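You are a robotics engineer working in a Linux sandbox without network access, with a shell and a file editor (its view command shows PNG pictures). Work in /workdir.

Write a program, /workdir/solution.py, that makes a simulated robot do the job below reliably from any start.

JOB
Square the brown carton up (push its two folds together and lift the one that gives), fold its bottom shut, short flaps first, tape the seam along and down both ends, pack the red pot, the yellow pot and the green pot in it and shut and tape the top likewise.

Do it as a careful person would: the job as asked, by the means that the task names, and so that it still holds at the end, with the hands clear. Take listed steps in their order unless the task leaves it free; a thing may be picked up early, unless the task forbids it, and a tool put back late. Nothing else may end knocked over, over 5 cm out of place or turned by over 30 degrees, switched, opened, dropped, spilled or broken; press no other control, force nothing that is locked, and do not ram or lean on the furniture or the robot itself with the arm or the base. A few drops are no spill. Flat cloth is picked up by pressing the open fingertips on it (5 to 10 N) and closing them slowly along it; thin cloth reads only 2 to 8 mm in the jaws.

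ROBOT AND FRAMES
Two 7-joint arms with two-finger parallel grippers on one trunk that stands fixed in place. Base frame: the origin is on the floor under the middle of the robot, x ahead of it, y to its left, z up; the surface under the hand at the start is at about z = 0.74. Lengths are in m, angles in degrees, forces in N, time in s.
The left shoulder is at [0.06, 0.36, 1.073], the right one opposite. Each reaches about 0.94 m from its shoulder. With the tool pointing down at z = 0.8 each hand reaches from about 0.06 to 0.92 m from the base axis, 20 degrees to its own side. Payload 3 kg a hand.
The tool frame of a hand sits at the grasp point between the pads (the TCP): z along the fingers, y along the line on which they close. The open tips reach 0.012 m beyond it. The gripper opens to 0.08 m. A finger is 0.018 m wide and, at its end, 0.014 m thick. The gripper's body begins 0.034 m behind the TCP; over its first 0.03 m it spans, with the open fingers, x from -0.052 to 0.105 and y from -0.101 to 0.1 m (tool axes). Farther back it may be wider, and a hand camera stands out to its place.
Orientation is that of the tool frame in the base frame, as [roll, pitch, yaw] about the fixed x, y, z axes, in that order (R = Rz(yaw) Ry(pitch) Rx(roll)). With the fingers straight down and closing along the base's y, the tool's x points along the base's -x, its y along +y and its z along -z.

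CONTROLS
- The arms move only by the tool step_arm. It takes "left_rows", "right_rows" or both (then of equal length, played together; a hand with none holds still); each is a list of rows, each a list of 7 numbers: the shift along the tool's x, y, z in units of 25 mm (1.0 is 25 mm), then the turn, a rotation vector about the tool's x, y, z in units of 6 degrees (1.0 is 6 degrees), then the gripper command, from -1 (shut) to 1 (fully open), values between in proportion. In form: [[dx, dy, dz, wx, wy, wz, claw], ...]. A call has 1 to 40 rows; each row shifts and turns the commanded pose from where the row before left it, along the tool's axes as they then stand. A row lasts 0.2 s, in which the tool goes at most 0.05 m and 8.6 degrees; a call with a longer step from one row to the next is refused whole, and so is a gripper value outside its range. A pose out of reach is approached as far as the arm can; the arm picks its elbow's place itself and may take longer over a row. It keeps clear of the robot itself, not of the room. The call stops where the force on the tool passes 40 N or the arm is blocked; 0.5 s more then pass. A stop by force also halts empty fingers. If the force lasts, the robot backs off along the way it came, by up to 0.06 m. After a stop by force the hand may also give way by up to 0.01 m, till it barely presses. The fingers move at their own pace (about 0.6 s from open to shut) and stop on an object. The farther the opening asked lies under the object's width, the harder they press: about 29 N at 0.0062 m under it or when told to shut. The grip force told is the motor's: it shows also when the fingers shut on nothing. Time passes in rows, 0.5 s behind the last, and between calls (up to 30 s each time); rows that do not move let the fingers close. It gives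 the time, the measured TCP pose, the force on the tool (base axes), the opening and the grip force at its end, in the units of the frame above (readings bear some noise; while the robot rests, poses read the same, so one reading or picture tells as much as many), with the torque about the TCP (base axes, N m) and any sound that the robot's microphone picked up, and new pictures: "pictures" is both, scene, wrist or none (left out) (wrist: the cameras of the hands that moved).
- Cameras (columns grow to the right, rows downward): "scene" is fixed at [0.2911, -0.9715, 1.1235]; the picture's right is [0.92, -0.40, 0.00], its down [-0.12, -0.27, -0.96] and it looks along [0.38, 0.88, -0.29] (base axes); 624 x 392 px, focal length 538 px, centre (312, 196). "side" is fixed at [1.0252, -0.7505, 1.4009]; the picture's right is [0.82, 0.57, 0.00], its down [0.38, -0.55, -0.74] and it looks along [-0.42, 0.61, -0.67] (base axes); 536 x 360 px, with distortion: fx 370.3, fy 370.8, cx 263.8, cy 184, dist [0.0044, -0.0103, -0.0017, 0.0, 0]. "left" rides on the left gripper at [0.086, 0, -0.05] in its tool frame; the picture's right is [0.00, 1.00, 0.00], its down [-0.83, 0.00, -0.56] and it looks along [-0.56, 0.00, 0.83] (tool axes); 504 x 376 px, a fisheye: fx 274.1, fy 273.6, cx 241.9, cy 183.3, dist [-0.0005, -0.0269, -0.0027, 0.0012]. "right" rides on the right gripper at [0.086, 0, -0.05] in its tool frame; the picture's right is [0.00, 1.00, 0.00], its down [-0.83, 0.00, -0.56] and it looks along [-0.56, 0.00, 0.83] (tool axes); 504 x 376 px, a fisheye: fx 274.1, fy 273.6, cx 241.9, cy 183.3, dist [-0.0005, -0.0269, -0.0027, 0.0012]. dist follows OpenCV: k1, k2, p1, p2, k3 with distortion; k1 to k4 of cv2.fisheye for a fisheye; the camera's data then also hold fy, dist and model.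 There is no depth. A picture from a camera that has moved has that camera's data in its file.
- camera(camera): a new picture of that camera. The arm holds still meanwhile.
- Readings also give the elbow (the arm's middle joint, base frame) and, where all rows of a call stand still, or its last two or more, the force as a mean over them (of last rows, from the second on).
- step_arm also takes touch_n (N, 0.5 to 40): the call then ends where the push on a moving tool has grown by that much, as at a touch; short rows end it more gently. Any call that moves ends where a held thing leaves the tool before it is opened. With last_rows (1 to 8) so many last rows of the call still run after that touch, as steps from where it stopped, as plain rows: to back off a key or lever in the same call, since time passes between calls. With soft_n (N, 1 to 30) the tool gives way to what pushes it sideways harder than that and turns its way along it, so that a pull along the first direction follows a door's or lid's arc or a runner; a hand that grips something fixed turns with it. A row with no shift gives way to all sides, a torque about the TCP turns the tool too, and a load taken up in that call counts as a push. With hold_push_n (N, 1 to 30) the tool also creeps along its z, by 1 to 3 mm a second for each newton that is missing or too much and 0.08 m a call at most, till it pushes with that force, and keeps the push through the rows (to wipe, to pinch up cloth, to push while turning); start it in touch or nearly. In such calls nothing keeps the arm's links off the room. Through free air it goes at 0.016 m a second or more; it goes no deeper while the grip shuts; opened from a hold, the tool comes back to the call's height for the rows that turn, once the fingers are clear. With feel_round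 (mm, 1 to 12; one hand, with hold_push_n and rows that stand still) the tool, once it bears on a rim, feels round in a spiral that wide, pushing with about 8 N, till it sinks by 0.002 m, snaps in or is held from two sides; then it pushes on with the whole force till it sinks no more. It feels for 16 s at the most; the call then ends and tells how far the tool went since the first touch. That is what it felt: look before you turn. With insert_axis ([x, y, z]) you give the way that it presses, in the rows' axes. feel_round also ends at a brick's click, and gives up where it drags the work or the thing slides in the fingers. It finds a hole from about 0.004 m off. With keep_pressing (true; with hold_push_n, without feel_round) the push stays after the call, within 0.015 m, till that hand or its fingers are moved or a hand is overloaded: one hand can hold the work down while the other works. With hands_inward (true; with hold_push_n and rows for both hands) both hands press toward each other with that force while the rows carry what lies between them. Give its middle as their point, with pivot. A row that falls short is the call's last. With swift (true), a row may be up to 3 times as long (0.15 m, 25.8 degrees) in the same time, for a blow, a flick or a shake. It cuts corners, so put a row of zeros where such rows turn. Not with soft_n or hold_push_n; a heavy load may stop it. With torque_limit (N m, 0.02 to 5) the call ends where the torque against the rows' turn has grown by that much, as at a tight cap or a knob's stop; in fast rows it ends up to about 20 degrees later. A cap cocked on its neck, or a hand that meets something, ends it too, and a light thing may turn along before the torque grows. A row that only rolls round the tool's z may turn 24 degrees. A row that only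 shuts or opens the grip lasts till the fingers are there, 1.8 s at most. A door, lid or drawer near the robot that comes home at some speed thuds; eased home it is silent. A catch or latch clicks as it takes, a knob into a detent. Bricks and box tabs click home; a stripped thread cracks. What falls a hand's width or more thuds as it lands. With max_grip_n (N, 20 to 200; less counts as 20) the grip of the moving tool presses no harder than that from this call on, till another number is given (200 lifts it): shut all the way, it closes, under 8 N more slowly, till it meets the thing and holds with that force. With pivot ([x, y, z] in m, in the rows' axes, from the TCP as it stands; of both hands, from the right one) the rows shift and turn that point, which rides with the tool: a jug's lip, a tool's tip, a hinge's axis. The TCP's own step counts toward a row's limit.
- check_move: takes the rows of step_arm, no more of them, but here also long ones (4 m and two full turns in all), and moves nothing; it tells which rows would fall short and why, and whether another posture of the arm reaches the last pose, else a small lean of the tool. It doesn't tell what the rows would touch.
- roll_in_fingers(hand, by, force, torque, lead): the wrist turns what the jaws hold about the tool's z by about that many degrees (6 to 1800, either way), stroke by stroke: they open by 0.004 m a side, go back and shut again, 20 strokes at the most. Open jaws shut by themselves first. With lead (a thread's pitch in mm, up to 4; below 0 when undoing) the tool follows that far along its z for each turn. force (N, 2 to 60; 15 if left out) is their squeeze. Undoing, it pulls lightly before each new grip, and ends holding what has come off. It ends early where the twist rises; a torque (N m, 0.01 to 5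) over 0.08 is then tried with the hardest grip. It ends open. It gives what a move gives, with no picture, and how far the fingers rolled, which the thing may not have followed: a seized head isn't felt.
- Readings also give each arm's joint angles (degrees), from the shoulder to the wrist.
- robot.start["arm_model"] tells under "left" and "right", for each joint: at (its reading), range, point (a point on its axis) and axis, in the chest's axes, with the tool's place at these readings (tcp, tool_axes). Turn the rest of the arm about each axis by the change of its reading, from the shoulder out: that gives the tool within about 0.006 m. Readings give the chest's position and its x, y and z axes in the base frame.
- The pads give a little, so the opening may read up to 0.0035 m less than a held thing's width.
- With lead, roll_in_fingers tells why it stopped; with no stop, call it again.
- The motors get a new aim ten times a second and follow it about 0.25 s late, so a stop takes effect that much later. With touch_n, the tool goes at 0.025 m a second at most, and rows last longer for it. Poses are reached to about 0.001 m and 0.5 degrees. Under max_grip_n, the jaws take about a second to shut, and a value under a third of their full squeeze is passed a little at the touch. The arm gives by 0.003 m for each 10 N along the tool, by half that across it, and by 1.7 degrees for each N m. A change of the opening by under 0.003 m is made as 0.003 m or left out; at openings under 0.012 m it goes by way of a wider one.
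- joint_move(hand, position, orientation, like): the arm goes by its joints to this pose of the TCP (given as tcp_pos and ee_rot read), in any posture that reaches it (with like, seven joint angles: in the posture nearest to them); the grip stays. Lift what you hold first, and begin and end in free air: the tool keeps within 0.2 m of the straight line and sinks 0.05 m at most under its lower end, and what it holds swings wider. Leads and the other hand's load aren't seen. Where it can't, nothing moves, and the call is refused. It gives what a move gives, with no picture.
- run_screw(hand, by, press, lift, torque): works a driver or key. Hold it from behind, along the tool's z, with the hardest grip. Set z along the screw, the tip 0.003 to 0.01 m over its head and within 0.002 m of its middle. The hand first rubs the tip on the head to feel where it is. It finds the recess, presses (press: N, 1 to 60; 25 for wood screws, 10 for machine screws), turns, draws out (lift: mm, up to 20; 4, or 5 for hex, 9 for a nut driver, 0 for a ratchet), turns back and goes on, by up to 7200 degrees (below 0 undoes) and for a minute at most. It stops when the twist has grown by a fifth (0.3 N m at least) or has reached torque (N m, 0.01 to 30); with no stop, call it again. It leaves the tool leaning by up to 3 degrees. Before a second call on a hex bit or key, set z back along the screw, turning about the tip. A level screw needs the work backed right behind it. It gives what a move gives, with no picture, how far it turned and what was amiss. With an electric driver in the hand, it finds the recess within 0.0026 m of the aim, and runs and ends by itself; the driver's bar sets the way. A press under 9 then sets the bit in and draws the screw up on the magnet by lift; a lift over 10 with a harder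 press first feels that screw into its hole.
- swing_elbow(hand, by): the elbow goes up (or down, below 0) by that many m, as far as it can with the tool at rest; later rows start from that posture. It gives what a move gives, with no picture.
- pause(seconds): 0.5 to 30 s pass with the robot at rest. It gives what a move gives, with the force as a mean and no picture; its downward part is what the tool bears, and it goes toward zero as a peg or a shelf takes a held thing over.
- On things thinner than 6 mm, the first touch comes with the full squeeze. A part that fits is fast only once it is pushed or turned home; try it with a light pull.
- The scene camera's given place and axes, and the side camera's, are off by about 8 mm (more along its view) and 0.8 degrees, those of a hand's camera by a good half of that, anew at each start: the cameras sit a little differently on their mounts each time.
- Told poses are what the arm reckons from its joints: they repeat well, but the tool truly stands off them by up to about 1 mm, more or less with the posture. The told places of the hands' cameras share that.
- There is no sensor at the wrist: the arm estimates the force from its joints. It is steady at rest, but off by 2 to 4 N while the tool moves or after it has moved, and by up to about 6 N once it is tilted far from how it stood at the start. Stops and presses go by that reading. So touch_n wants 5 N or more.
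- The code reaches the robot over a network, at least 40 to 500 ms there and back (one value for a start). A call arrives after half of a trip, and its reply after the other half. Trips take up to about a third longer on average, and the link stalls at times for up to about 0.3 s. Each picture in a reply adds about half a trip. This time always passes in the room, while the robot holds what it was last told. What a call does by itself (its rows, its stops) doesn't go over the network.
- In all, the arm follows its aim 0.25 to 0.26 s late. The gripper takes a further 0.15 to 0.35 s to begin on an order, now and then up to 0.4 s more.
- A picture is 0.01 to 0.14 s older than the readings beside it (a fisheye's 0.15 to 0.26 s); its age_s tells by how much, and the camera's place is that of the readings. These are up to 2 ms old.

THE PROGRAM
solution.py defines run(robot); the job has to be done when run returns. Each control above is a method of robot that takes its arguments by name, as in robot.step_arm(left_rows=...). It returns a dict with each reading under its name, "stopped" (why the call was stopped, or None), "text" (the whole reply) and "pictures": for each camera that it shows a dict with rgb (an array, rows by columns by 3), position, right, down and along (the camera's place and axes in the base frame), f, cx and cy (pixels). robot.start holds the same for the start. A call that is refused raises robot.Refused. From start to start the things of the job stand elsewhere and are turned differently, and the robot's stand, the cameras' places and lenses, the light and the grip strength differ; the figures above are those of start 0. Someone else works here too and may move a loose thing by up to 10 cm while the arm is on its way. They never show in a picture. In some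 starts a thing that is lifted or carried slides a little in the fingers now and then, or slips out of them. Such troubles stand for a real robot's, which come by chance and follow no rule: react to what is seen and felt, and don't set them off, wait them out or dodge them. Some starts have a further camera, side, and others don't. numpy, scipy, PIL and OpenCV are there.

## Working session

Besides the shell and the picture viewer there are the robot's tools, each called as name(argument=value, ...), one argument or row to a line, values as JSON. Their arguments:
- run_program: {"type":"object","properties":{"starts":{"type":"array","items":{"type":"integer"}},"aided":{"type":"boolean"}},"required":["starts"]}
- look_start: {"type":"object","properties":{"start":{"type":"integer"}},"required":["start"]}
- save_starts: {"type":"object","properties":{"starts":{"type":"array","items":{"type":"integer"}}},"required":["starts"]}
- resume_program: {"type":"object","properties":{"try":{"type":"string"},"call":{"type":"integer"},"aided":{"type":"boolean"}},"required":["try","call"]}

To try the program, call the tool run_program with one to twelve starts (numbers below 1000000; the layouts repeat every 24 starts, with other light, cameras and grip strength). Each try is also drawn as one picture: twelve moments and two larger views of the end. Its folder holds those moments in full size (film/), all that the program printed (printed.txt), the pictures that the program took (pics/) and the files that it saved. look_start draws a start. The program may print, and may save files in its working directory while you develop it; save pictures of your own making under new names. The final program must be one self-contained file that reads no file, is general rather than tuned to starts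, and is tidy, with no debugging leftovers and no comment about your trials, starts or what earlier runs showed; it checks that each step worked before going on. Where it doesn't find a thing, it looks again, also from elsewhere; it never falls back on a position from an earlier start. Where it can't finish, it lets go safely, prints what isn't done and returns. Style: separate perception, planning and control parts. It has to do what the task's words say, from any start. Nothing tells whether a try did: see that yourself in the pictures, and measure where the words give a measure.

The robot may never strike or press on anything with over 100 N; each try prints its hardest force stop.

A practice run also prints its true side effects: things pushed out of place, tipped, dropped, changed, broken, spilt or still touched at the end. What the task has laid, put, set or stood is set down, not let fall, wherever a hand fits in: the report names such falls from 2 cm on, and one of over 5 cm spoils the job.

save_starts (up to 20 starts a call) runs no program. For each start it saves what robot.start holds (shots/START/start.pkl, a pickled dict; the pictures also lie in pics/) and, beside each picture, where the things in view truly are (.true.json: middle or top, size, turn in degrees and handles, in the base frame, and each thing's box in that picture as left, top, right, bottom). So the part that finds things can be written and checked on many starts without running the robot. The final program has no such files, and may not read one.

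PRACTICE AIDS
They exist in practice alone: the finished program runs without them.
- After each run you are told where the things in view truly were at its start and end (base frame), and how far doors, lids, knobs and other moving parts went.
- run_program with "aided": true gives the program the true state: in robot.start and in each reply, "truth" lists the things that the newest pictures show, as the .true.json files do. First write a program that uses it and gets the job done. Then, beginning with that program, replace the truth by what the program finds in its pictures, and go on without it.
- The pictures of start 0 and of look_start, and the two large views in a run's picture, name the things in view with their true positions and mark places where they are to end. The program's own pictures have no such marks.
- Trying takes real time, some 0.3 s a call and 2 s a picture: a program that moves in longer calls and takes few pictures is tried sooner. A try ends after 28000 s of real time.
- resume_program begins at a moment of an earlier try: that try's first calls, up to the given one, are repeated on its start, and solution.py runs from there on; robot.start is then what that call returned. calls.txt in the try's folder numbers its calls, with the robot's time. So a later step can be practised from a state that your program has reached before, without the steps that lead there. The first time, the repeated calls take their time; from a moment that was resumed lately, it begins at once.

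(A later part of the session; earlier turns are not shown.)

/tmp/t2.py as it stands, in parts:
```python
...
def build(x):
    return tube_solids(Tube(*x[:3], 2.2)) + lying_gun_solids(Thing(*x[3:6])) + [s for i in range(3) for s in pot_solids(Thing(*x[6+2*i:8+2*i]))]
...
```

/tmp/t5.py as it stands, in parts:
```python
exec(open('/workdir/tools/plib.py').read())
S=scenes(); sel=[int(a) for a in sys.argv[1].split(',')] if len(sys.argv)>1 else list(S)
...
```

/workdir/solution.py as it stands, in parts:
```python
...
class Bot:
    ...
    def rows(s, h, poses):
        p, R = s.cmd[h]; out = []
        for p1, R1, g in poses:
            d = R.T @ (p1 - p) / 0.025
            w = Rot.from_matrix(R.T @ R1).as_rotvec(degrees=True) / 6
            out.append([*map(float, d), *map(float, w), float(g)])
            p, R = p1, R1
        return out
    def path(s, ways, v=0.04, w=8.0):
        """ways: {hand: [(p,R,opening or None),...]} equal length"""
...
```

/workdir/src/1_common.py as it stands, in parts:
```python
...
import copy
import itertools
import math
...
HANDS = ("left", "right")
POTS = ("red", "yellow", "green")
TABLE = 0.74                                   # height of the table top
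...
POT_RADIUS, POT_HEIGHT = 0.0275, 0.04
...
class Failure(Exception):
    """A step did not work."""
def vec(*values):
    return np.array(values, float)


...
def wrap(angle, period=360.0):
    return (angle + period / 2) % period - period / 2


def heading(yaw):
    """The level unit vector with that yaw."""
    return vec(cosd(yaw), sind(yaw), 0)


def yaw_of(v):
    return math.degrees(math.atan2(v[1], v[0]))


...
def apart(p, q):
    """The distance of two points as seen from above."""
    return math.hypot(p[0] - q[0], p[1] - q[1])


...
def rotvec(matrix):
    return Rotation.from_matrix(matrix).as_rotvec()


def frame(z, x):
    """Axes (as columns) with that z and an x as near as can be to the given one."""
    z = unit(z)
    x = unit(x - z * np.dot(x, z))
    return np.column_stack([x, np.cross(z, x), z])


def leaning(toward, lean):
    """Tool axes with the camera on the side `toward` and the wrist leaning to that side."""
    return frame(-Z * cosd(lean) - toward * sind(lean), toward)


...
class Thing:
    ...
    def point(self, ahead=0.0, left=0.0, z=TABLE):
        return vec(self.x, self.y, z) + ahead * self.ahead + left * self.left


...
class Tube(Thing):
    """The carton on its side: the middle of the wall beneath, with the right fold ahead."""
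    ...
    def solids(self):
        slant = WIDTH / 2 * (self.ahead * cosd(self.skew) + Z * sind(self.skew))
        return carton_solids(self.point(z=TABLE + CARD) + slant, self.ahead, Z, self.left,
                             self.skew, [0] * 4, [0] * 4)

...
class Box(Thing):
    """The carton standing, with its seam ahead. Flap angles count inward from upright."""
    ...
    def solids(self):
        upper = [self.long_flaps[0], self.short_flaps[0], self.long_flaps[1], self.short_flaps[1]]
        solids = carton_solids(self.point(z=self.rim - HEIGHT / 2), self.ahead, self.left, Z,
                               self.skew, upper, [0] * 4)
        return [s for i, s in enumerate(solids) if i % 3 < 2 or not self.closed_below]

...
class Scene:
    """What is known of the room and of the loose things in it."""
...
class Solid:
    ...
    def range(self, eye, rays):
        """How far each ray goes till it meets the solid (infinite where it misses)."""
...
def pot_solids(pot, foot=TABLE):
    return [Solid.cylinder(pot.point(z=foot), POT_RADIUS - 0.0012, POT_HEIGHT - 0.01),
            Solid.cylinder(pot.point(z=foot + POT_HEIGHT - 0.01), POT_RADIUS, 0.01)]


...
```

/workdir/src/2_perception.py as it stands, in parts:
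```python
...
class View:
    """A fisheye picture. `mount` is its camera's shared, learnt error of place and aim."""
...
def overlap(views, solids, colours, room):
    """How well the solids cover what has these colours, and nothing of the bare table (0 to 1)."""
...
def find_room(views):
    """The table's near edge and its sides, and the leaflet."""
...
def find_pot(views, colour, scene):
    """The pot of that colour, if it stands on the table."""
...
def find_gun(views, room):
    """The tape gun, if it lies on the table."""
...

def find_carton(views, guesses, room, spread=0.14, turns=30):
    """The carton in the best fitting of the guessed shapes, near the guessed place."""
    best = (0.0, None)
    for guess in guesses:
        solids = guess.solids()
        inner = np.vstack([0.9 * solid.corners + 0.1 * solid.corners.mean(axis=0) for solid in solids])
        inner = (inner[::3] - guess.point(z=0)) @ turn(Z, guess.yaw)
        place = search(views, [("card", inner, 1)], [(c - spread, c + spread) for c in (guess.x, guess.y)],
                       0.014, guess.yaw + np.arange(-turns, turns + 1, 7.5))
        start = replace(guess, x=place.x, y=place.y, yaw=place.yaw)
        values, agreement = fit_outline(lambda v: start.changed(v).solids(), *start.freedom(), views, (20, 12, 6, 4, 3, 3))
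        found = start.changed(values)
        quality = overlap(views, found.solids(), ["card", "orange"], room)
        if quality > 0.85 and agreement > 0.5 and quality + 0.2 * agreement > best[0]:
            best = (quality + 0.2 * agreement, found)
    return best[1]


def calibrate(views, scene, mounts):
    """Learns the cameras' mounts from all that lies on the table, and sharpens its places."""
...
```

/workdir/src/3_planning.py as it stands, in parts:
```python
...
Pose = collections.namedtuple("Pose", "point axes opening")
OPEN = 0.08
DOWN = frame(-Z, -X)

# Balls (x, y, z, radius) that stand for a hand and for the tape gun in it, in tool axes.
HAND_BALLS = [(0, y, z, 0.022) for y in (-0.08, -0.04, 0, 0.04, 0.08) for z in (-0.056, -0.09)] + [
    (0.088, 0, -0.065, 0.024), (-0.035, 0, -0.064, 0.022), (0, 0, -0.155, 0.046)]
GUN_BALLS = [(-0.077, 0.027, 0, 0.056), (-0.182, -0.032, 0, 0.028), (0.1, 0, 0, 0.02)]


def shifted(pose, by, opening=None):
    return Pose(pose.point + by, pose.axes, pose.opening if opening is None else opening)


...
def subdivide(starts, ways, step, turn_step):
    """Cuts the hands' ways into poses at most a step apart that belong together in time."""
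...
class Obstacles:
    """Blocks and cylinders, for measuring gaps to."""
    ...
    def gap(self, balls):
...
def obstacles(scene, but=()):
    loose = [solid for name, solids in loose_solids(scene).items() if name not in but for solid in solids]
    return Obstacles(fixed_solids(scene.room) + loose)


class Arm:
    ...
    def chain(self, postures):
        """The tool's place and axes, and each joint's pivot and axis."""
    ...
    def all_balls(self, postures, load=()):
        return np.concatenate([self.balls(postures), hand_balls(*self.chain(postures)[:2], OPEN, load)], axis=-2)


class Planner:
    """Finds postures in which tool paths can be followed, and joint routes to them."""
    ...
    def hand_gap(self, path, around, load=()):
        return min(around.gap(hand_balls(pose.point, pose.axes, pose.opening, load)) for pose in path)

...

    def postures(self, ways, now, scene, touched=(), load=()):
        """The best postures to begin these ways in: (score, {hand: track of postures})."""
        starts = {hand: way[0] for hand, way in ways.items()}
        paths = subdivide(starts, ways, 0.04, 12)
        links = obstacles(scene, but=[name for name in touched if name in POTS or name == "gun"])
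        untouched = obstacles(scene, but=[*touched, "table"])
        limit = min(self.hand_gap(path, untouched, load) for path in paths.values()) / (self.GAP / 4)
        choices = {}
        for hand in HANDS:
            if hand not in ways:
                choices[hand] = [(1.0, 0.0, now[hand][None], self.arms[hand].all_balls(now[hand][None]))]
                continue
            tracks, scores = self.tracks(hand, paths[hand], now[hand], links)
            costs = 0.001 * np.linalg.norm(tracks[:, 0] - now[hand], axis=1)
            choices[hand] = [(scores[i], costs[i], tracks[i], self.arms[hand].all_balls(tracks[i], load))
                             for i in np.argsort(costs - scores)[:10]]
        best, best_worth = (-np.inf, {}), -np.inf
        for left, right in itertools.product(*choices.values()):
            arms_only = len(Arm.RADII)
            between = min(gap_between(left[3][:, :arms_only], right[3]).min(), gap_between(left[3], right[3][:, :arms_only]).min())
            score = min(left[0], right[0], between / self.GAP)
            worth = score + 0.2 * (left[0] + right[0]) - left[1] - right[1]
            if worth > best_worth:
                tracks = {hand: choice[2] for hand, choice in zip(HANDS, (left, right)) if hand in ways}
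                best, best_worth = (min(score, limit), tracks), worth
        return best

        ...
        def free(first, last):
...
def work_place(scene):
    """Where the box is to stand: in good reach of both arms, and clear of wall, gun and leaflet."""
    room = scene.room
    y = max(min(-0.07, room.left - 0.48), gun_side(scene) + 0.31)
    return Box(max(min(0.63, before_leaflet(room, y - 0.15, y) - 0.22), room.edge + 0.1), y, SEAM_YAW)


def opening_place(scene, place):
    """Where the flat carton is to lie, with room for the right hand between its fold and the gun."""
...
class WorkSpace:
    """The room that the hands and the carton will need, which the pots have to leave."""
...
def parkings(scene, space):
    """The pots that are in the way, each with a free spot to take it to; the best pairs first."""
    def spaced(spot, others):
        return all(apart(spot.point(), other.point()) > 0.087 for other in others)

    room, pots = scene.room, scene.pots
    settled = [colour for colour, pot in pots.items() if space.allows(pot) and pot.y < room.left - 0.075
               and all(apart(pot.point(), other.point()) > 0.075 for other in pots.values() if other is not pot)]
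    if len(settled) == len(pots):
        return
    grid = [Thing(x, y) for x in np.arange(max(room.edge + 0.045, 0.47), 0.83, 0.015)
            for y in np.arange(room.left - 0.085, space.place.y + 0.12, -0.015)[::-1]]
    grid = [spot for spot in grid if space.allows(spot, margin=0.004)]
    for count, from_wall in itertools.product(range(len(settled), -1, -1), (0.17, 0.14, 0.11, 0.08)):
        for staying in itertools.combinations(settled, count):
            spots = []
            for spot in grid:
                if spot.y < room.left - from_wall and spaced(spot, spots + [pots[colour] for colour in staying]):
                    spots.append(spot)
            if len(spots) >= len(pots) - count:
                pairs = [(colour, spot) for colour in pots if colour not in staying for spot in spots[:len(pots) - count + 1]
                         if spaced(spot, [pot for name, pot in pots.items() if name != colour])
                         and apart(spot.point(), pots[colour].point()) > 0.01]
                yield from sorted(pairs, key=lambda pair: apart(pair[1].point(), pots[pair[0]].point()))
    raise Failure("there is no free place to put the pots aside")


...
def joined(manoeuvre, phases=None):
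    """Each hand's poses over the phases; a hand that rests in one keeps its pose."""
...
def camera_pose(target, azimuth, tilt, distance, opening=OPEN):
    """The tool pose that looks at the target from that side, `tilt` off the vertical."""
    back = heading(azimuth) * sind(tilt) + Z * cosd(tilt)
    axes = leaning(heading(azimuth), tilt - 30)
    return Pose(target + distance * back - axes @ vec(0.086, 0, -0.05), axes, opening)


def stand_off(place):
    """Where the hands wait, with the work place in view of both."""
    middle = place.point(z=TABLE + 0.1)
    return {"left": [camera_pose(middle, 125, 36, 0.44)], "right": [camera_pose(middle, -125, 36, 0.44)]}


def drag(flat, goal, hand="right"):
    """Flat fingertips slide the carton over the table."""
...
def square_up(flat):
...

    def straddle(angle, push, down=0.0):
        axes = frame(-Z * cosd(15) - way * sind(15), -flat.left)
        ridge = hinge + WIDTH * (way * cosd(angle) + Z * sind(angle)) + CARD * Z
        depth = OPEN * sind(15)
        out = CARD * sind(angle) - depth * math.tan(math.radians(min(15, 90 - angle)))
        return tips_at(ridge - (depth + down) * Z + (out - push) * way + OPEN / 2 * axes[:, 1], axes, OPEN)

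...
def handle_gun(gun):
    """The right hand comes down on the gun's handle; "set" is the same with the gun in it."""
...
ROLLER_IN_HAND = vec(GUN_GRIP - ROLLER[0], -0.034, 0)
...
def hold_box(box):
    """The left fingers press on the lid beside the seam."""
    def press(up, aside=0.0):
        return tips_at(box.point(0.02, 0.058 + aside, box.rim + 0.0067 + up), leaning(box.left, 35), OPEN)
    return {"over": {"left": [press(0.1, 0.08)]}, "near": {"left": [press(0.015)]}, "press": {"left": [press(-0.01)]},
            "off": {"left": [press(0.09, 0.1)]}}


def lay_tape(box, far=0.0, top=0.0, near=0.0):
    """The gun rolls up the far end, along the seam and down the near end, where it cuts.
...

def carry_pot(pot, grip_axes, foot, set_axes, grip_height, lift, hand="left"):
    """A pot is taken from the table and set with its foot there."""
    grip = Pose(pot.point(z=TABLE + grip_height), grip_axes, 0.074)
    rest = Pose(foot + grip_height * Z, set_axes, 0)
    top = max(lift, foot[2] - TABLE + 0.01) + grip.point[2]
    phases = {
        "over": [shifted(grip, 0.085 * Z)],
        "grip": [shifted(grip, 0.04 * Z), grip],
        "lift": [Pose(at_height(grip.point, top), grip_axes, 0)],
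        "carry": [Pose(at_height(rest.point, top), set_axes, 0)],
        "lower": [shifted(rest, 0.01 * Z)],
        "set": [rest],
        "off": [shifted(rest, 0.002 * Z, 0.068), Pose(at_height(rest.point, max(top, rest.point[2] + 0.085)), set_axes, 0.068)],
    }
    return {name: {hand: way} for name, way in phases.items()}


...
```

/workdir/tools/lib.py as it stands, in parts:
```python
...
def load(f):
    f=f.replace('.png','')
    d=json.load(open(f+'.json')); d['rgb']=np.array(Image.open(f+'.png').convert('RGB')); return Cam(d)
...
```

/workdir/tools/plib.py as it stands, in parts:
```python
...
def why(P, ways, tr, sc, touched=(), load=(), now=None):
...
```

```bash
cd /workdir; python3 - <<'E'
s=open('src/3_planning.py').read()
a=s.index("def carry_pot")
s=s[:a]+'''def take_pot(pot, axes, grip_height, lift, hand):
    """A pot is gripped from above and lifted."""
    grip = Pose(pot.point(z=TABLE + grip_height), axes, 0.074)
    phases = {"over": [shifted(grip, 0.085 * Z)], "grip": [shifted(grip, 0.04 * Z), grip],
              "lift": [shifted(grip, lift * Z, 0)]}
    return {name: {hand: way} for name, way in phases.items()}


def put_pot(foot, axes, grip_height, lift, hand):
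    """The pot in the hand is set with its foot there, coming from `lift` above the table."""
    rest = Pose(foot + grip_height * Z, axes, 0)
    high = TABLE + lift - foot[2]
    phases = {"carry": [shifted(rest, high * Z)], "lower": [shifted(rest, 0.01 * Z)], "set": [rest],
              "off": [shifted(rest, 0.002 * Z, 0.068), shifted(rest, max(high, 0.085) * Z, 0.068)]}
    return {name: {hand: way} for name, way in phases.items()}


GRIP_YAWS = (180, 210, 150, 240, 120, 270, 90, 300, 60, 330, 30, 0)


def parking_moves(scene, colour, spot):
    """Ways to take a pot to the spot, the plainest first. It is kept low where the way is free."""
    line = np.linspace(scene.pots[colour].point(z=TABLE + 0.035), spot.point(z=TABLE + 0.035), 20)
    others = Obstacles([solid for name, other in scene.pots.items() if name != colour for solid in pot_solids(other)])
    lift = 0.017 if others.gap(np.c_[line, np.full(20, POT_RADIUS)]) > 0.03 else 0.047

    def move(hand, lean, yaw, more, pot):
        return {**take_pot(pot, leaning(heading(yaw), lean), 0.027, lift, hand),
                **put_pot(spot.point(), leaning(heading(yaw + more), lean), 0.027, lift, hand)}

    for (hand, lean), yaw, more in itertools.product(
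            [("left", 0), ("left", -20), ("right", 0), ("right", -20), ("left", -38), ("right", -38)], GRIP_YAWS, (0, 45, -45)):
        yield functools.partial(move, hand, lean, yaw, more)


# Where the pots go in the box: (side of the camera, offset to that side, lean, height of the foot).
# Two stand across the middle and one on them, which leaves the short flaps room to swing.
PACKING = [(-1, 0.039, 30, 0.0045), (1, 0.02, 22, 0.0045), (-1, 0.0095, 20, 0.045)]
PACKING_GRIP, PACKING_LIFT = 0.035, 0.185


def fetching_moves(box, number):
    """Ways to take a pot with the lean that it needs in the box, the plainest first."""
    side, _, lean, _ = PACKING[number]
    for turned in (0, -30, 30, -60, 60, -90, 90, -120, 120, -150, 150, 180):
        axes = leaning(heading(box.yaw + 90 * side + turned), -lean)
        yield functools.partial(take_pot, axes=axes, grip_height=PACKING_GRIP, lift=PACKING_LIFT, hand="left")


def packing_move(box, number):
    side, offset, lean, foot = PACKING[number]
    return put_pot(box.point(0, side * offset, TABLE + foot), leaning(side * box.left, -lean),
                   PACKING_GRIP, PACKING_LIFT, "left")
'''
s=s.replace("GUN_BALLS = [(-0.077, 0.027, 0, 0.056), (-0.182, -0.032, 0, 0.028), (0.1, 0, 0, 0.02)]","GUN_BALLS = [(-0.077, 0.027, 0, 0.056), (-0.182, -0.032, 0, 0.028), (0.1, 0, 0, 0.02)]\nPOT_BALLS = [(0, 0, 0.014, 0.036)]")
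s=s.replace("for a hand and for the tape gun in it, in tool axes","for a hand and for what it holds, in tool axes")
s=s.replace('''def stand_off(place):''','''def overview(forward=0.0):
    """Poses from which the two hand cameras see the whole table."""
    return {"left": [Pose(vec(0.42 + forward, 0.14, 1.16), DOWN, OPEN)],
            "right": [Pose(vec(0.42 + forward, -0.38, 1.16), DOWN, OPEN)]}


def views_of(target, azimuth, tilt, distance):
    """Camera poses for that view, then for ones less and less like it."""
    for aside, steeper in itertools.product((0, 15, -15, 30, -30, 50, -50), (0, 10)):
        yield camera_pose(target, azimuth + aside, tilt - steeper, distance)


def stand_off(place):''')
open('src/3_planning.py','w').write(s)
s=open('src/1_common.py').read()
s=s.replace("import itertools","import functools\nimport itertools")
open('src/1_common.py','w').write(s)
E
cat > src/4_control.py <<'E'


# ======================================================================================
# Control
# ======================================================================================

class Body:
    """Sends poses to the robot. Its rows act on the commanded pose, so that is kept here."""

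    def __init__(self, robot):
        self.robot = robot
        self.readings = dict(robot.start)
        self.sounds = []
        self.aim = {hand: self.pose(hand, self.opening(hand)) for hand in HANDS}

    def pose(self, hand, opening):
        axes = Rotation.from_euler("xyz", self.readings[hand + "_ee_rot"], degrees=True).as_matrix()
        return Pose(vec(*self.readings[hand + "_tcp_pos"]), axes, opening)

    def opening(self, hand):
        return self.readings[hand + "_opening"]

    def postures(self):
        return {hand: vec(*self.readings[hand + "_joint angles"]) for hand in HANDS}

    def lag(self, hand, offset=np.zeros(3)):
        """By how much a point that rides with the tool is held back from its aim."""
        aim, real = self.aim[hand], self.pose(hand, 0)
        return aim.point - real.point + (aim.axes - real.axes) @ offset

    def call(self, name, **arguments):
        try:
            reply = getattr(self.robot, name)(**arguments)
        except self.robot.Refused as refusal:
            raise Failure(f"the robot refused a move: {refusal}") from None
        self.readings.update(reply)
        self.sounds.append(str(reply.get("heard", "")))
        trouble = reply.get("stopped") or next((key for key in reply if "out of reach" in key), None)
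        if trouble:
            self.aim = {hand: self.pose(hand, self.aim[hand].opening) for hand in HANDS}
            raise Failure(f"a move was cut short: {trouble}")
        return reply

    def row(self, start, goal):
        shift = start.axes.T @ (goal.point - start.point) / 0.025
        twist = np.degrees(rotvec(start.axes.T @ goal.axes)) / 6
        return [*map(float, shift), *map(float, twist), float(np.clip(goal.opening / 0.04 - 1, -1, 1))]

    def move(self, ways, step=0.03, turn_step=8.0, rest=1):
        """Follows the ways by so many metres and degrees a row, then rests for some rows."""
        paths = subdivide(self.aim, ways, step, turn_step)
        paths = {hand: [self.aim[hand], *path, *path[-1:] * rest] for hand, path in paths.items()}
        for first in range(0, len(next(iter(paths.values()))) - 1, 40):
            parts = {hand: path[first:first + 41] for hand, path in paths.items()}
            self.aim.update({hand: part[-1] for hand, part in parts.items()})
            self.call("step_arm", **{hand + "_rows": [self.row(*pair) for pair in zip(part, part[1:])]
                                     for hand, part in parts.items()})

    def grip(self, hand, opening):
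        self.move({hand: [shifted(self.aim[hand], 0, opening)]}, rest=4)

    def swing(self, hand, pose, posture):
        """Goes to the pose by the joints; the grip stays."""
        before, self.aim[hand] = self.aim[hand], pose._replace(opening=self.aim[hand].opening)
        try:
            self.call("joint_move", hand=hand, position=pose.point.tolist(), like=posture.tolist(),
                      orientation=Rotation.from_matrix(pose.axes).as_euler("xyz", degrees=True).tolist())
        except Failure:
            if apart(self.pose(hand, 0).point, before.point) < 0.003:
                self.aim[hand] = before
            raise

    def picture(self, hand):
        return self.call("camera", camera=hand)["pictures"][hand]
E
cat > src/5_job.py <<'E'


# ======================================================================================
# The job
# ======================================================================================

class Job:
    """The steps of the job. Each looks first, acts, and raises Failure unless it worked."""

    def __init__(self, robot):
        self.body = Body(robot)
        self.planner = Planner(robot.start)
        self.mounts = {hand: np.zeros(6) for hand in HANDS}
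        self.scene = self.place = None
        self.gun_home = None            # where the gun lay, while the right hand has it
        self.packed = []

    # ---- getting about ----

    def enter(self, ways, touched=(), load=()):
        """Brings the hands to the first poses of the ways, in postures that can follow them."""
        score, tracks = self.planner.postures(ways, self.body.postures(), self.scene, touched, load)
        if score < -0.1:
            raise Failure("the arms cannot reach it")
        waiting = list(ways)
        while waiting:
            routes = ((hand, self.planner.route(hand, self.body.postures(), tracks[hand][0], self.scene, load))
                      for hand in waiting)
            hand, route = next(((hand, route) for hand, route in routes if route), (None, None))
            if not route:
                raise Failure("the arms find no free way")
            for posture in route[:-1]:
                self.body.swing(hand, Pose(*self.planner.arms[hand].chain(posture)[:2], 0), posture)
            self.body.swing(hand, ways[hand][0], route[-1])
            waiting.remove(hand)
        self.body.move({hand: way[:1] for hand, way in ways.items()})

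    def stand_off(self, *hands):
        ways = {hand: way for hand, way in stand_off(self.place).items() if hand in (hands or HANDS)
                and np.linalg.norm(way[0].point - self.body.aim[hand].point) > 0.001}
        if ways:
            self.enter(ways)

    def best_of(self, makers, name, good=0.4):
        """Of these makers of a manoeuvre on a pot, the first that is easy, else the best."""
        best, best_score = None, -0.05
        around = obstacles(self.scene, but=[name, "table"])
        for make in makers:
            ways = joined(make(self.scene.pots[name]))
            if all(self.planner.hand_gap(way, around) > 0.003 for way in ways.values()):
                score, _ = self.planner.postures(ways, self.body.postures(), self.scene, [name])
                if score > best_score:
                    best, best_score = make, score
                if score > good:
                    break
        return best

    # ---- looking ----

    def view(self, hand):
        return View(self.body.picture(hand), self.mounts[hand])

    def view_from(self, hand, poses):
        """A view from the first of the poses that the hand gets to easily, if there is one."""
        for pose in poses:
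            if self.planner.postures({hand: [pose]}, self.body.postures(), self.scene)[0] > 0.5:
                self.enter({hand: [pose]})
                return [self.view(hand)]
        return []

    def search_views(self, near):
        """More and more views of the table: from the hands' waiting places, from afar, from close by."""
        self.stand_off()
        views = [self.view(hand) for hand in HANDS]
        yield views
        self.enter(overview(0.05))
        views = views + [self.view(hand) for hand in HANDS]
        yield views
        for hand, azimuth in (("left", 100), ("right", -100), ("left", 180)):
            self.stand_off()
            views = views + self.view_from(hand, views_of(near.point(), azimuth, 25, 0.4))
            yield views

    def look_for(self, what, find, near):
        for views in self.search_views(near):
            found = find(views)
            if found:
                return found
        raise Failure(f"the {what} is not to be seen")

    def see_carton(self, *guesses):
        self.scene.carton = self.look_for(
            "carton", lambda views: find_carton(views, guesses or [self.scene.carton], self.scene.room), self.scene.carton)
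        return self.scene.carton

    def see_pot(self, colour):
        self.scene.pots[colour] = self.look_for(
            colour + " pot", lambda views: find_pot(views, colour, self.scene), self.scene.pots.get(colour, self.place))

    def see_gun(self):
        self.scene.gun = self.look_for("tape gun", lambda views: find_gun(views, self.scene.room), self.scene.gun or self.place)

    def approach_carton(self, make):
        """Brings the hands to the start of a manoeuvre on the carton, which must still be there."""
        for _ in range(3):
            plan = make(self.scene.carton)
            ways = joined(plan)
            self.enter(ways, ["carton"])
            if overlap([self.view(hand) for hand in ways], self.scene.carton.solids(), ["card", "orange"], self.scene.room) > 0.85:
                return plan
            self.see_carton()
        raise Failure("the carton does not stay in its place")

    def grasp_pot(self, colour, make):
        """Looks at the pot from right above it, then grips and lifts it. Gives the plan and the hand."""
        ways = joined(make(self.scene.pots[colour]))
        hand, = ways
        self.enter(ways, [colour])
        pot = find_pot([self.view(hand)], colour, self.scene)
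        if pot is None or apart(pot.point(), self.scene.pots[colour].point()) > 0.006:
            raise Failure(f"the {colour} pot has moved")
        plan = make(pot)
        self.body.move(plan["grip"], 0.025)
        self.body.grip(hand, 0)
        self.check_pot_held(hand, colour)
        del self.scene.pots[colour]
        self.body.move(plan["lift"], 0.025)
        self.check_pot_held(hand, colour)
        return plan, hand

    def check_pot_held(self, hand, colour):
        if not 0.047 < self.body.opening(hand) < 0.059:
            raise Failure(f"the {colour} pot is not in the hand")

    # ---- the steps ----

    def survey(self):
        """Finds the room and the things, and learns the cameras' mounts from views all round."""
        views = []
        for forward in (0.0, 0.08, -0.08):
            self.body.move(overview(forward), 0.04)
            views += [self.view(hand) for hand in HANDS]
            room = find_room(views)
            self.scene = Scene(room, find_carton(views, [Tube(room.edge + 0.2, (room.left + room.right) / 2 + 0.1, -90)],
                                                 room, 0.28, 60, 0.75), find_gun(views, room))
            if self.scene.carton and self.scene.gun:
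                break
        else:
            raise Failure("the flat carton or the tape gun is not to be seen")
        self.place = work_place(self.scene)
        for hand, side, ahead in (("left", 1, -0.15), ("right", -1, 0.28)):
            target = self.scene.carton.point(ahead)
            target[0] = min(target[0], 0.7)
            toward = yaw_of(self.planner.arms[hand].pivots[0] - target)
            for aside, tilt, distance in ((-75, 30, 0.38), (75, 34, 0.34), (0, 22, 0.3)):
                views += self.view_from(hand, views_of(target, toward + side * aside, tilt, distance))
            self.stand_off(hand)
        self.scene, _ = calibrate(views, self.scene, list(self.mounts.values()))
        self.scene.room = find_room(views)
        self.scene.pots = {colour: pot for colour in POTS if (pot := find_pot(views, colour, self.scene))}
        self.scene, agreement = calibrate(views, self.scene, list(self.mounts.values()))
        if agreement < 0.88:
            raise Failure("the pictures do not agree with each other")
        self.place = work_place(self.scene)

    def clear_pots(self):
        """Puts aside the pots that stand where the carton is to be worked on."""
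        space = WorkSpace(opening_place(self.scene, self.place), self.place)
        for _ in range(8):
            for colour in POTS:
                self.see_pot(colour)
            make = None
            for colour, spot in itertools.islice(parkings(self.scene, space), 8):
                make = self.best_of(parking_moves(self.scene, colour, spot), colour) or False
                if make:
                    break
            if make is None:
                return
            if not make:
                raise Failure("the pots cannot be put aside")
            plan, hand = self.grasp_pot(colour, make)
            self.body.move(joined(plan, ["carry", "lower"]), 0.025)
            self.check_pot_held(hand, colour)
            self.body.move(plan["set"], 0.005)
            self.body.grip(hand, 0.068)
            self.body.move(plan["off"])
            self.scene.pots[colour] = spot
        raise Failure("the pots stay in the way")

    def place_flat(self):
        """Slides the flat carton to where both hands have room at its folds."""
        for _ in range(5):
            flat, goal = self.see_carton(), opening_place(self.scene, self.place)
            if apart(flat.point(), goal.point()) < 0.012 and abs(flat.yaw - goal.yaw) < 4:
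                return
            plan = self.approach_carton(lambda carton: drag(carton, goal))
            self.body.move(plan["press"], 0.015)
            self.body.move(plan["slide"], 0.01, 3)
            self.body.move(plan["off"])
            self.scene.carton = goal
        raise Failure("the flat carton does not slide into place")

    def square_up(self):
        plan = self.approach_carton(square_up)
        self.body.move(plan["beside"], 0.02)
        self.body.move(plan["lift"], 0.005)
        self.body.move(plan["ease"], 0.012, rest=0)
        self.body.move(plan["straddle"])
        self.body.move(plan["raise"], 0.008, 3)
        self.body.move(plan["release"], 0.005, rest=0)
        self.body.move(plan["aside"], rest=0)
        self.body.move(plan["bend"], 0.008, 3)
        self.body.move(plan["back"], 0.008, rest=0)
        self.body.move(plan["off"])
        self.scene.carton = replace(self.scene.carton, skew=75)
        if self.see_carton(*(replace(self.scene.carton, skew=skew) for skew in (75, 45, 15))).skew < 62:
            raise Failure("the carton did not open")

    def stand_up(self):
        self.stand_off("left")
        plan = self.approach_carton(lambda tube: stand_up(tube, self.place))
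        self.body.move(plan["reach"])
        self.body.grip("right", 0)
        self.body.move(plan["swing"], 0.03, 6, rest=0)
        self.body.move(plan["set"], 0.008)
        self.body.grip("right", 0.03)
        self.body.move(plan["off"])
        self.scene.carton = replace(self.place, skew=self.scene.carton.skew)
        self.see_carton()

    def fold_short_flaps(self):
        plan = self.approach_carton(fold_short_flaps)
        self.body.move(plan["beside"], rest=0)
        self.body.move(plan["fold"], 0.007)
        self.body.move(plan["bend"], 0.007)
        self.body.move(plan["off"], 0.015)
        self.scene.carton = replace(self.scene.carton, skew=88, short_flaps=(92, 92))
        if min(self.see_carton().short_flaps) < 70:
            raise Failure("a short flap sprang back")

    def fold_long_flaps(self):
        plan = self.approach_carton(fold_long_flaps)
        self.body.move(plan["beside"], 0.02, rest=0)
        self.body.move(plan["fold"], 0.008, 4)
        self.body.move(plan["off"], 0.02)
        self.scene.carton = replace(self.scene.carton, skew=90, long_flaps=(45, 45))
        if min(self.see_carton().long_flaps) < 30:
            raise Failure("a long flap sprang back")

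    def take_gun(self):
        plan = handle_gun(self.scene.gun)
        self.enter(joined(plan, ["over", "grip", "lift"]), ["gun"])
        gun = find_gun([self.view("right")], self.scene.room)
        if gun is None or apart(gun.point(), self.scene.gun.point()) > 0.01 or abs(wrap(gun.yaw - self.scene.gun.yaw)) > 5:
            self.see_gun()
            raise Failure("the tape gun has moved")
        plan = handle_gun(gun)
        self.body.move(plan["grip"], 0.025)
        self.body.grip("right", 0)
        self.check_gun_held()
        self.view("right")
        self.gun_home, self.scene.gun = gun, None
        self.body.move(plan["lift"])
        self.view("right")
        self.check_gun_held()

    def check_gun_held(self):
        if not 0.018 < self.body.opening("right") < 0.03:
            raise Failure("the tape gun is not in the hand")

    def put_gun_back(self):
        plan = handle_gun(self.gun_home)
        self.enter(joined(plan, ["lift", "lower", "set", "off"]), load=GUN_BALLS)
        self.view("right")
        self.body.move(plan["lower"], rest=0)
        self.body.move(plan["set"], 0.005)
        self.body.grip("right", 0.06)
        self.scene.gun, self.gun_home = self.gun_home, None
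        self.body.move(plan["off"])

    def tape(self):
        self.take_gun()
        hold = self.approach_carton(hold_flaps)
        self.body.move(hold["near"], 0.02, rest=0)
        self.body.move(hold["press"], 0.008)
        box = self.scene.carton = replace(self.scene.carton, long_flaps=(90, 90))
        plan = lay_tape(box)
        self.enter(joined(plan, ["over", "ready", "far", "rise", "begin"]), ["carton"], GUN_BALLS, later=joined(plan))
        self.view("right"); self.view("left")
        self.body.move(plan["ready"], 0.02)
        self.body.move(plan["far"], 0.004)
        self.body.move(joined(plan, ["rise", "begin"]), 0.005)
        self.body.move(hold["off"], rest=0)
        hold = hold_box(box)
        self.body.move(plan["seam"], 0.015)
        self.enter(joined(hold), ["carton"])
        self.body.move(hold["near"], rest=0)
        self.body.move(hold["press"], 0.005)
        self.body.move(joined(plan, ["round", "near"]), 0.005, 6)
        self.body.move(plan["down"], 0.005)
        self.body.move(plan["cut"], 0.004, 3)
        self.body.move(plan["off"], 0.012)
        self.body.move(hold["off"])
        self.stand_off("left")
        self.put_gun_back()
        self.see_carton()

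    def turn_over(self):
        plan = self.approach_carton(turn_over)
        self.body.move(plan["beside"])
        self.body.move(plan["clamp"], 0.005)
        self.body.move(plan["lift"], 0.015)
        self.body.move(plan["turn"], 0.015, 6)
        self.body.move(plan["set"], 0.01)
        self.body.move(plan["off"], 0.015)
        box = self.scene.carton
        self.scene.carton = Box(box.x, box.y, box.yaw, closed_below=True)
        self.see_carton()

    def spread_long_flaps(self):
        plan = self.approach_carton(spread_long_flaps)
        self.body.move(plan["inside"], 0.02)
        self.body.move(plan["bend"], 0.01)
        self.body.move(plan["off"], 0.02)
        self.scene.carton = replace(self.scene.carton, long_flaps=(-53, -53))
        if max(self.see_carton().long_flaps) > -42:
            raise Failure("a long flap does not stay open")

    def pack(self, colour):
        self.see_pot(colour)
        make = self.best_of(fetching_moves(self.scene.carton, len(self.packed)), colour)
        if not make:
            raise Failure(f"the {colour} pot cannot be reached")
        _, hand = self.grasp_pot(colour, make)
        plan = packing_move(self.scene.carton, len(self.packed))
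        self.enter(joined(plan), ["carton"], POT_BALLS)
        self.check_pot_held(hand, colour)
        self.view(hand)
        self.body.move(plan["lower"], 0.015)
        self.body.move(plan["set"], 0.004)
        self.body.grip(hand, 0.068)
        self.body.move(plan["off"], 0.02)
        self.view(hand)
        self.packed.append(colour)

    def steps(self):
        def shutting(end):
            return [(f"fold the short {end} flaps", self.fold_short_flaps),
                    (f"fold the long {end} flaps", self.fold_long_flaps), (f"tape the {end}", self.tape)]
        return [("find the things", self.survey), ("put the pots aside", self.clear_pots),
                ("lay the carton ready", self.place_flat), ("square the carton up", self.square_up),
                ("stand it on end", self.stand_up), *shutting("bottom"), ("turn it over", self.turn_over),
                ("open its top", self.spread_long_flaps),
                *[(f"pack the {colour} pot", functools.partial(self.pack, colour)) for colour in POTS],
                *shutting("top")]
E
sed -i 's/self.enter(joined(plan, \["over", "ready", "far", "rise", "begin"\]), \["carton"\], GUN_BALLS, later=joined(plan))/self.enter(joined(plan), ["carton"], GUN_BALLS, apart_till=12)/' src/5_job.py
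python3 - <<'E'
s=open('/workdir/src/5_job.py').read()
s=s.replace("def enter(self, ways, touched=(), load=()):","def enter(self, ways, touched=(), load=(), apart_till=None):").replace("self.scene, touched, load)\n        if score","self.scene, touched, load, apart_till)\n        if score")
open('/workdir/src/5_job.py','w').write(s)
s=open('/workdir/src/3_planning.py').read()
s=s.replace('''touched=(), load=()):
        """The best postures to begin these ways in: (score, {hand: track of postures})."""''','''touched=(), load=(), apart_till=None):
        """The best postures to begin these ways in: (score, {hand: track of postures}).

        With `apart_till` the other arm stays where it is for only that many poses of the path.
        """''')
s=s.replace("self.arms[hand].all_balls(tracks[i], load))","self.arms[hand].all_balls(tracks[i, :apart_till], load))")
open('/workdir/src/3_planning.py','w').write(s)
s=open('/workdir/src/2_perception.py').read()
s=s.replace("spread=0.14, turns=30):","spread=0.14, turns=30, least=0.85):").replace("if quality > 0.85 and agreement > 0.5 and","if quality > least and agreement > least - 0.45 and")
open('/workdir/src/2_perception.py','w').write(s)
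E
cat > dev/harness.py <<'E'


# ---------------- DEV HARNESS ----------------
import pickle, glob, time, traceback, os
np.set_printoptions(precision=4, suppress=True, linewidth=200)
LOG = []
def log(*a):
    with open('log.txt', 'a') as f: print(*a, file=f)
def fmt(t):
    if t is None: return 'None'
    return type(t).__name__[0] + '(' + ' '.join(('%.4f' if k in 'xy' else '%.1f') % v if np.isscalar(v) else '/'.join('%.0f' % a for a in v) for k, v in vars(t).items()) + ')'
TRUTH = {}; COUNT = [0]; JOB = []
_call = Body.call
def call(self, name, **a):
    COUNT[0] += 1
    try: r = _call(self, name, **a)
    except Failure as f:
        log('  #%d FAIL %s %s' % (COUNT[0], name, f)); raise
    for t in r.get('truth') or []: TRUTH[t['name']] = t
    if name != 'camera':
        hs = [h for h in HANDS if h + '_rows' in a or a.get('hand') == h]
        import inspect
        fr = next((f for f in inspect.stack()[1:] if f.frame.f_locals.get('self').__class__ is Job), None)
        src = (fr.code_context[0].strip().replace('self.body.', '')[:44] if fr else '')
        log('  #%d %.0fs %-44s' % (COUNT[0], r['clock'], src), *['%s lag%s F%s o%.1f' % (h[0], (self.lag(h) * 1000).round(1), np.round(r[h + '_wrist_force']), self.opening(h) * 1000) for h in hs],
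            ('roller%s' % (self.lag('right', ROLLER_IN_HAND) * 1000).round(1)) if JOB and JOB[0].gun_home else '', r.get('heard', ''), *(['q', self.postures()[hs[0]].round(), 'dq%.0f' % np.abs(self.postures()[hs[0]] - a['like']).max()] if name == 'joint_move' else []))
    else: log('  #%d camera %s' % (COUNT[0], a['camera']))
    return r
Body.call = call
def truth_text():
    T = TRUTH; c = T.get('brown carton'); o = ''
    if c: o += ' front %s yaw %s tilt %s' % (c['centre'], c['yaw'], c['tilt'])
    for end in ('top', 'bottom'):
        k = ['brown carton %s %s flap' % (w, end) for w in ('front', 'back')]
        if all(x in T for x in k):
            m = (vec(*T[k[0]]['pivot']) + vec(*T[k[1]]['pivot'])) / 2
            if m[2] > 0.83: o += ' M %s' % m
    return o + ' ' + ' '.join(sorted(''.join(w[0] for w in n.split()[2:4]) + '=%.0f' % t['now'] for n, t in T.items() if 'now' in t and 'left wall' not in n and 'back wall' not in n))
def spy(name, show):
    f = globals()[name]
    def g(*a, **k):
        r = f(*a, **k); log('    ' + name, show(r, *a)); return r
    globals()[name] = g
spy('find_carton', lambda r, *a: fmt(r) + ' |' + truth_text())
spy('find_pot', lambda r, v, c, *a: c + ' ' + fmt(r) + ' | %s' % TRUTH.get(c + ' pot', {}).get('centre'))
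spy('find_gun', lambda r, *a: fmt(r) + ' | %s %s' % (TRUTH.get('red tape gun', {}).get('handles'), TRUTH.get('red tape gun', {}).get('yaw')))
spy('overlap', lambda r, *a: '%.3f' % r)
spy('calibrate', lambda r, *a: '%.3f %s' % (r[1], [(m * 1000).round(1) for m in a[2]]))
_enter = Job.enter
def enter(self, ways, touched=(), load=(), apart_till=None):
    s, tr = self.planner.postures(ways, self.body.postures(), self.scene, touched, load, apart_till)
    if s < 0.3: log('    low score %.2f' % s, why(self.planner, ways, tr, self.scene, touched, load, self.body.postures()) if tr else '')
    return _enter(self, ways, touched, load, apart_till)
Job.enter = enter
_view = Job.view
def view(self, hand):
    pic = self.body.picture(hand); v = View(pic, self.mounts[hand])
    pickle.dump((hand, {k: x for k, x in pic.items() if k != 'rgb'}, self.mounts[hand].copy(), pack(self), dict(TRUTH), self.body.pose(hand, 0)._asdict()), open('view%03d.pkl' % COUNT[0], 'wb'))
    return v
Job.view = view
def flat_(o):
    if isinstance(o, (Thing, Room, Scene)): return ('@', type(o).__name__, {k: flat_(v) for k, v in vars(o).items()})
    if isinstance(o, Pose): return ('@', 'Pose', o._asdict())
    if isinstance(o, dict): return {k: flat_(v) for k, v in o.items()}
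    return o
def unflat(o):
    if isinstance(o, tuple) and len(o) == 3 and isinstance(o[0], str) and o[0] == '@': return globals()[o[1]](**{k: unflat(v) for k, v in o[2].items()})
    if isinstance(o, dict): return {k: unflat(v) for k, v in o.items()}
    return o
def pack(job): return flat_({**{k: v for k, v in vars(job).items() if k not in ('body', 'planner')}, 'aim': job.body.aim})
def run(robot):
    first = 0
    if robot.start['clock'] > 0:
        for f in sorted(glob.glob('/workdir/runs/*/state*.pkl'), reverse=True):
            k, n, clock, pos, st, start = pickle.load(open(f, 'rb'))
            if abs(clock - robot.start['clock']) < 2.5 and np.abs(pos - np.r_[robot.start['left_tcp_pos'], robot.start['right_tcp_pos']]).max() < 0.0006: break
        else: raise SystemExit('no state')
        robot.start.update({k: v for k, v in start.items() if k not in robot.start})
        job = Job(robot); st = unflat(st); job.body.aim = st.pop('aim'); vars(job).update(st); first = k; COUNT[0] = n
    else: job = Job(robot)
    JOB.append(job); start = {k: robot.start[k] for k in ('arm_model', 'chest axes', 'chest position')}
    for k, (name, step) in enumerate(job.steps()):
        if k < first: continue
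        if k > LAST: break
        r = job.body.readings
        pickle.dump((k, COUNT[0], r['clock'], np.r_[r['left_tcp_pos'], r['right_tcp_pos']], pack(job), start), open('state%02d.pkl' % k, 'wb'))
        log('== %d %s call %d' % (k, name, COUNT[0]))
        try: job.attempt(step) if hasattr(job, 'attempt') else step()
        except Failure as f:
            log('FAILED', k, name, f); print('FAILED', k, name, f); return
        except Exception:
            log(traceback.format_exc()); print(traceback.format_exc()[-600:]); return
    log('== done'); print('done', COUNT[0], 'calls')
E
python3 - <<'E'
s=open('/workdir/tools/plib.py').read()
open('/workdir/dev/why.py','w').write(s[s.index('def why'):])
E
cat > build.sh <<'E'
#!/bin/bash
# ./build.sh dev [LAST]  -> harness build ; ./build.sh -> final
cd /workdir
if [ "$1" = dev ]; then (cat src/[1-5]_*.py dev/why.py dev/harness.py; echo "LAST = ${2:-99}") > solution.py; else cat src/[1-6]_*.py > solution.py; fi
python3 -m py_compile solution.py && wc -l solution.py
E
chmod +x build.sh; ./build.sh dev 4
```

```text
1820 solution.py
```

run_program(
  starts=[0],
  aided=true,
)

```text
start 0: the program ran to its end; ended at 150 s after 91 calls; force stops 1, the hardest at 40 N; side effects: mail carton back is still touched; picture: runs/048_start0/film.png
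truly, at the start (base frame, m): brown carton middle [0.647, -0.251, 0.742], turned -72.0 degrees; red pot middle [0.556, -0.072, 0.76], turned -54.0 degrees; brown carton inside top [0.605, -0.264, 0.818], turned -72.0 degrees; yellow pot middle [0.594, 0.06, 0.76], turned -157.0 degrees; green pot middle [0.672, -0.059, 0.76], turned -122.0 degrees; brown carton back bottom flap middle [0.608, -0.42, 0.751], turned to 0.0 degrees (shut 90.0, open 0.0); brown carton front bottom flap middle [0.563, -0.277, 0.742], turned to 0.0 degrees (shut 90.0, open 0.0); brown carton right bottom flap middle [0.622, -0.453, 0.744], turned to -0.0 degrees (shut 90.0, open 0.0); brown carton left bottom flap middle [0.556, -0.243, 0.748], turned to 0.0 degrees (shut 90.0, open 0.0); brown carton back wall middle [0.693, -0.394, 0.751], turned to 178.0 degrees (shut 90.0, open 0.0); brown carton right wall middle [0.703, -0.427, 0.744], turned to 2.0 degrees (shut 90.0, open 0.0); brown carton left wall middle [0.637, -0.217, 0.748], turned to 2.0 degrees (shut 90.0, open 0.0); red tape gun middle [0.675, -0.592, 0.769], turned 22.0 degrees; brown carton back top flap middle [0.777, -0.367, 0.751], turned to 0.0 degrees (shut 90.0, open 0.0); brown carton front top flap middle [0.732, -0.224, 0.742], turned to 0.0 degrees (shut 90.0, open 0.0); brown carton right top flap middle [0.784, -0.401, 0.744], turned to -0.0 degrees (shut 90.0, open 0.0)
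truly, at the end (base frame, m): brown carton middle [0.648, -0.251, 0.742], turned -72.0 degrees; red pot middle [0.524, 0.21, 0.76], turned -54.0 degrees; brown carton inside top [0.605, -0.264, 0.818], turned -72.0 degrees; yellow pot middle [0.614, 0.18, 0.76], turned -157.0 degrees; green pot middle [0.795, 0.105, 0.76], turned -121.0 degrees; brown carton back wall middle [0.693, -0.394, 0.751], turned to 178.0 degrees (shut 90.0, open 0.0); brown carton left wall middle [0.637, -0.217, 0.748], turned to 2.0 degrees (shut 90.0, open 0.0); brown carton right wall middle [0.703, -0.427, 0.744], turned to 2.0 degrees (shut 90.0, open 0.0); brown carton back top flap middle [0.777, -0.367, 0.751], turned to 0.0 degrees (shut 90.0, open 0.0); brown carton back bottom flap middle [0.608, -0.42, 0.751], turned to 0.0 degrees (shut 90.0, open 0.0); brown carton front top flap middle [0.732, -0.224, 0.742], turned to 0.1 degrees (shut 90.0, open 0.0); brown carton front bottom flap middle [0.563, -0.277, 0.742], turned to 0.1 degrees (shut 90.0, open 0.0); brown carton left top flap middle [0.718, -0.192, 0.748], turned to 0.0 degrees (shut 90.0, open 0.0); brown carton right top flap middle [0.784, -0.402, 0.744], turned to 0.0 degrees (shut 90.0, open 0.0); brown carton left bottom flap middle [0.556, -0.243, 0.748], turned to 0.0 degrees (shut 90.0, open 0.0); brown carton right bottom flap middle [0.622, -0.453, 0.744], turned to -0.0 degrees (shut 90.0, open 0.0)
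truly, parts that move: brown carton back bottom flap turns from 90 (shut) to 0 (open) degrees: 0 at the start, 0 to 0 on the way, 0 at the end; brown carton front bottom flap turns from 90 (shut) to 0 (open) degrees: 0 at the start, 0 to 0.1 on the way, 0.1 at the end; brown carton right bottom flap turns from 90 (shut) to 0 (open) degrees: -0 at the start, -0 to -0 on the way, -0 at the end; brown carton left bottom flap turns from 90 (shut) to 0 (open) degrees: 0 at the start, 0 to 0 on the way, 0 at the end; brown carton back wall turns from 90 (shut) to 0 (open) degrees: 178 at the start, 178 to 178 on the way, 178 at the end; brown carton right wall turns from 90 (shut) to 0 (open) degrees: 2 at the start, 2 to 2 on the way, 2 at the end; brown carton left wall turns from 90 (shut) to 0 (open) degrees: 2 at the start, 2 to 2 on the way, 2 at the end; brown carton back top flap turns from 90 (shut) to 0 (open) degrees: 0 at the start, 0 to 0 on the way, 0 at the end
FAILED 2 lay the carton ready a move was cut short: stopped in row 9 (right hand): the force on the tool passed its limit at 40 N (the readings are from after the stop); the commanded pose is now the measured one
```

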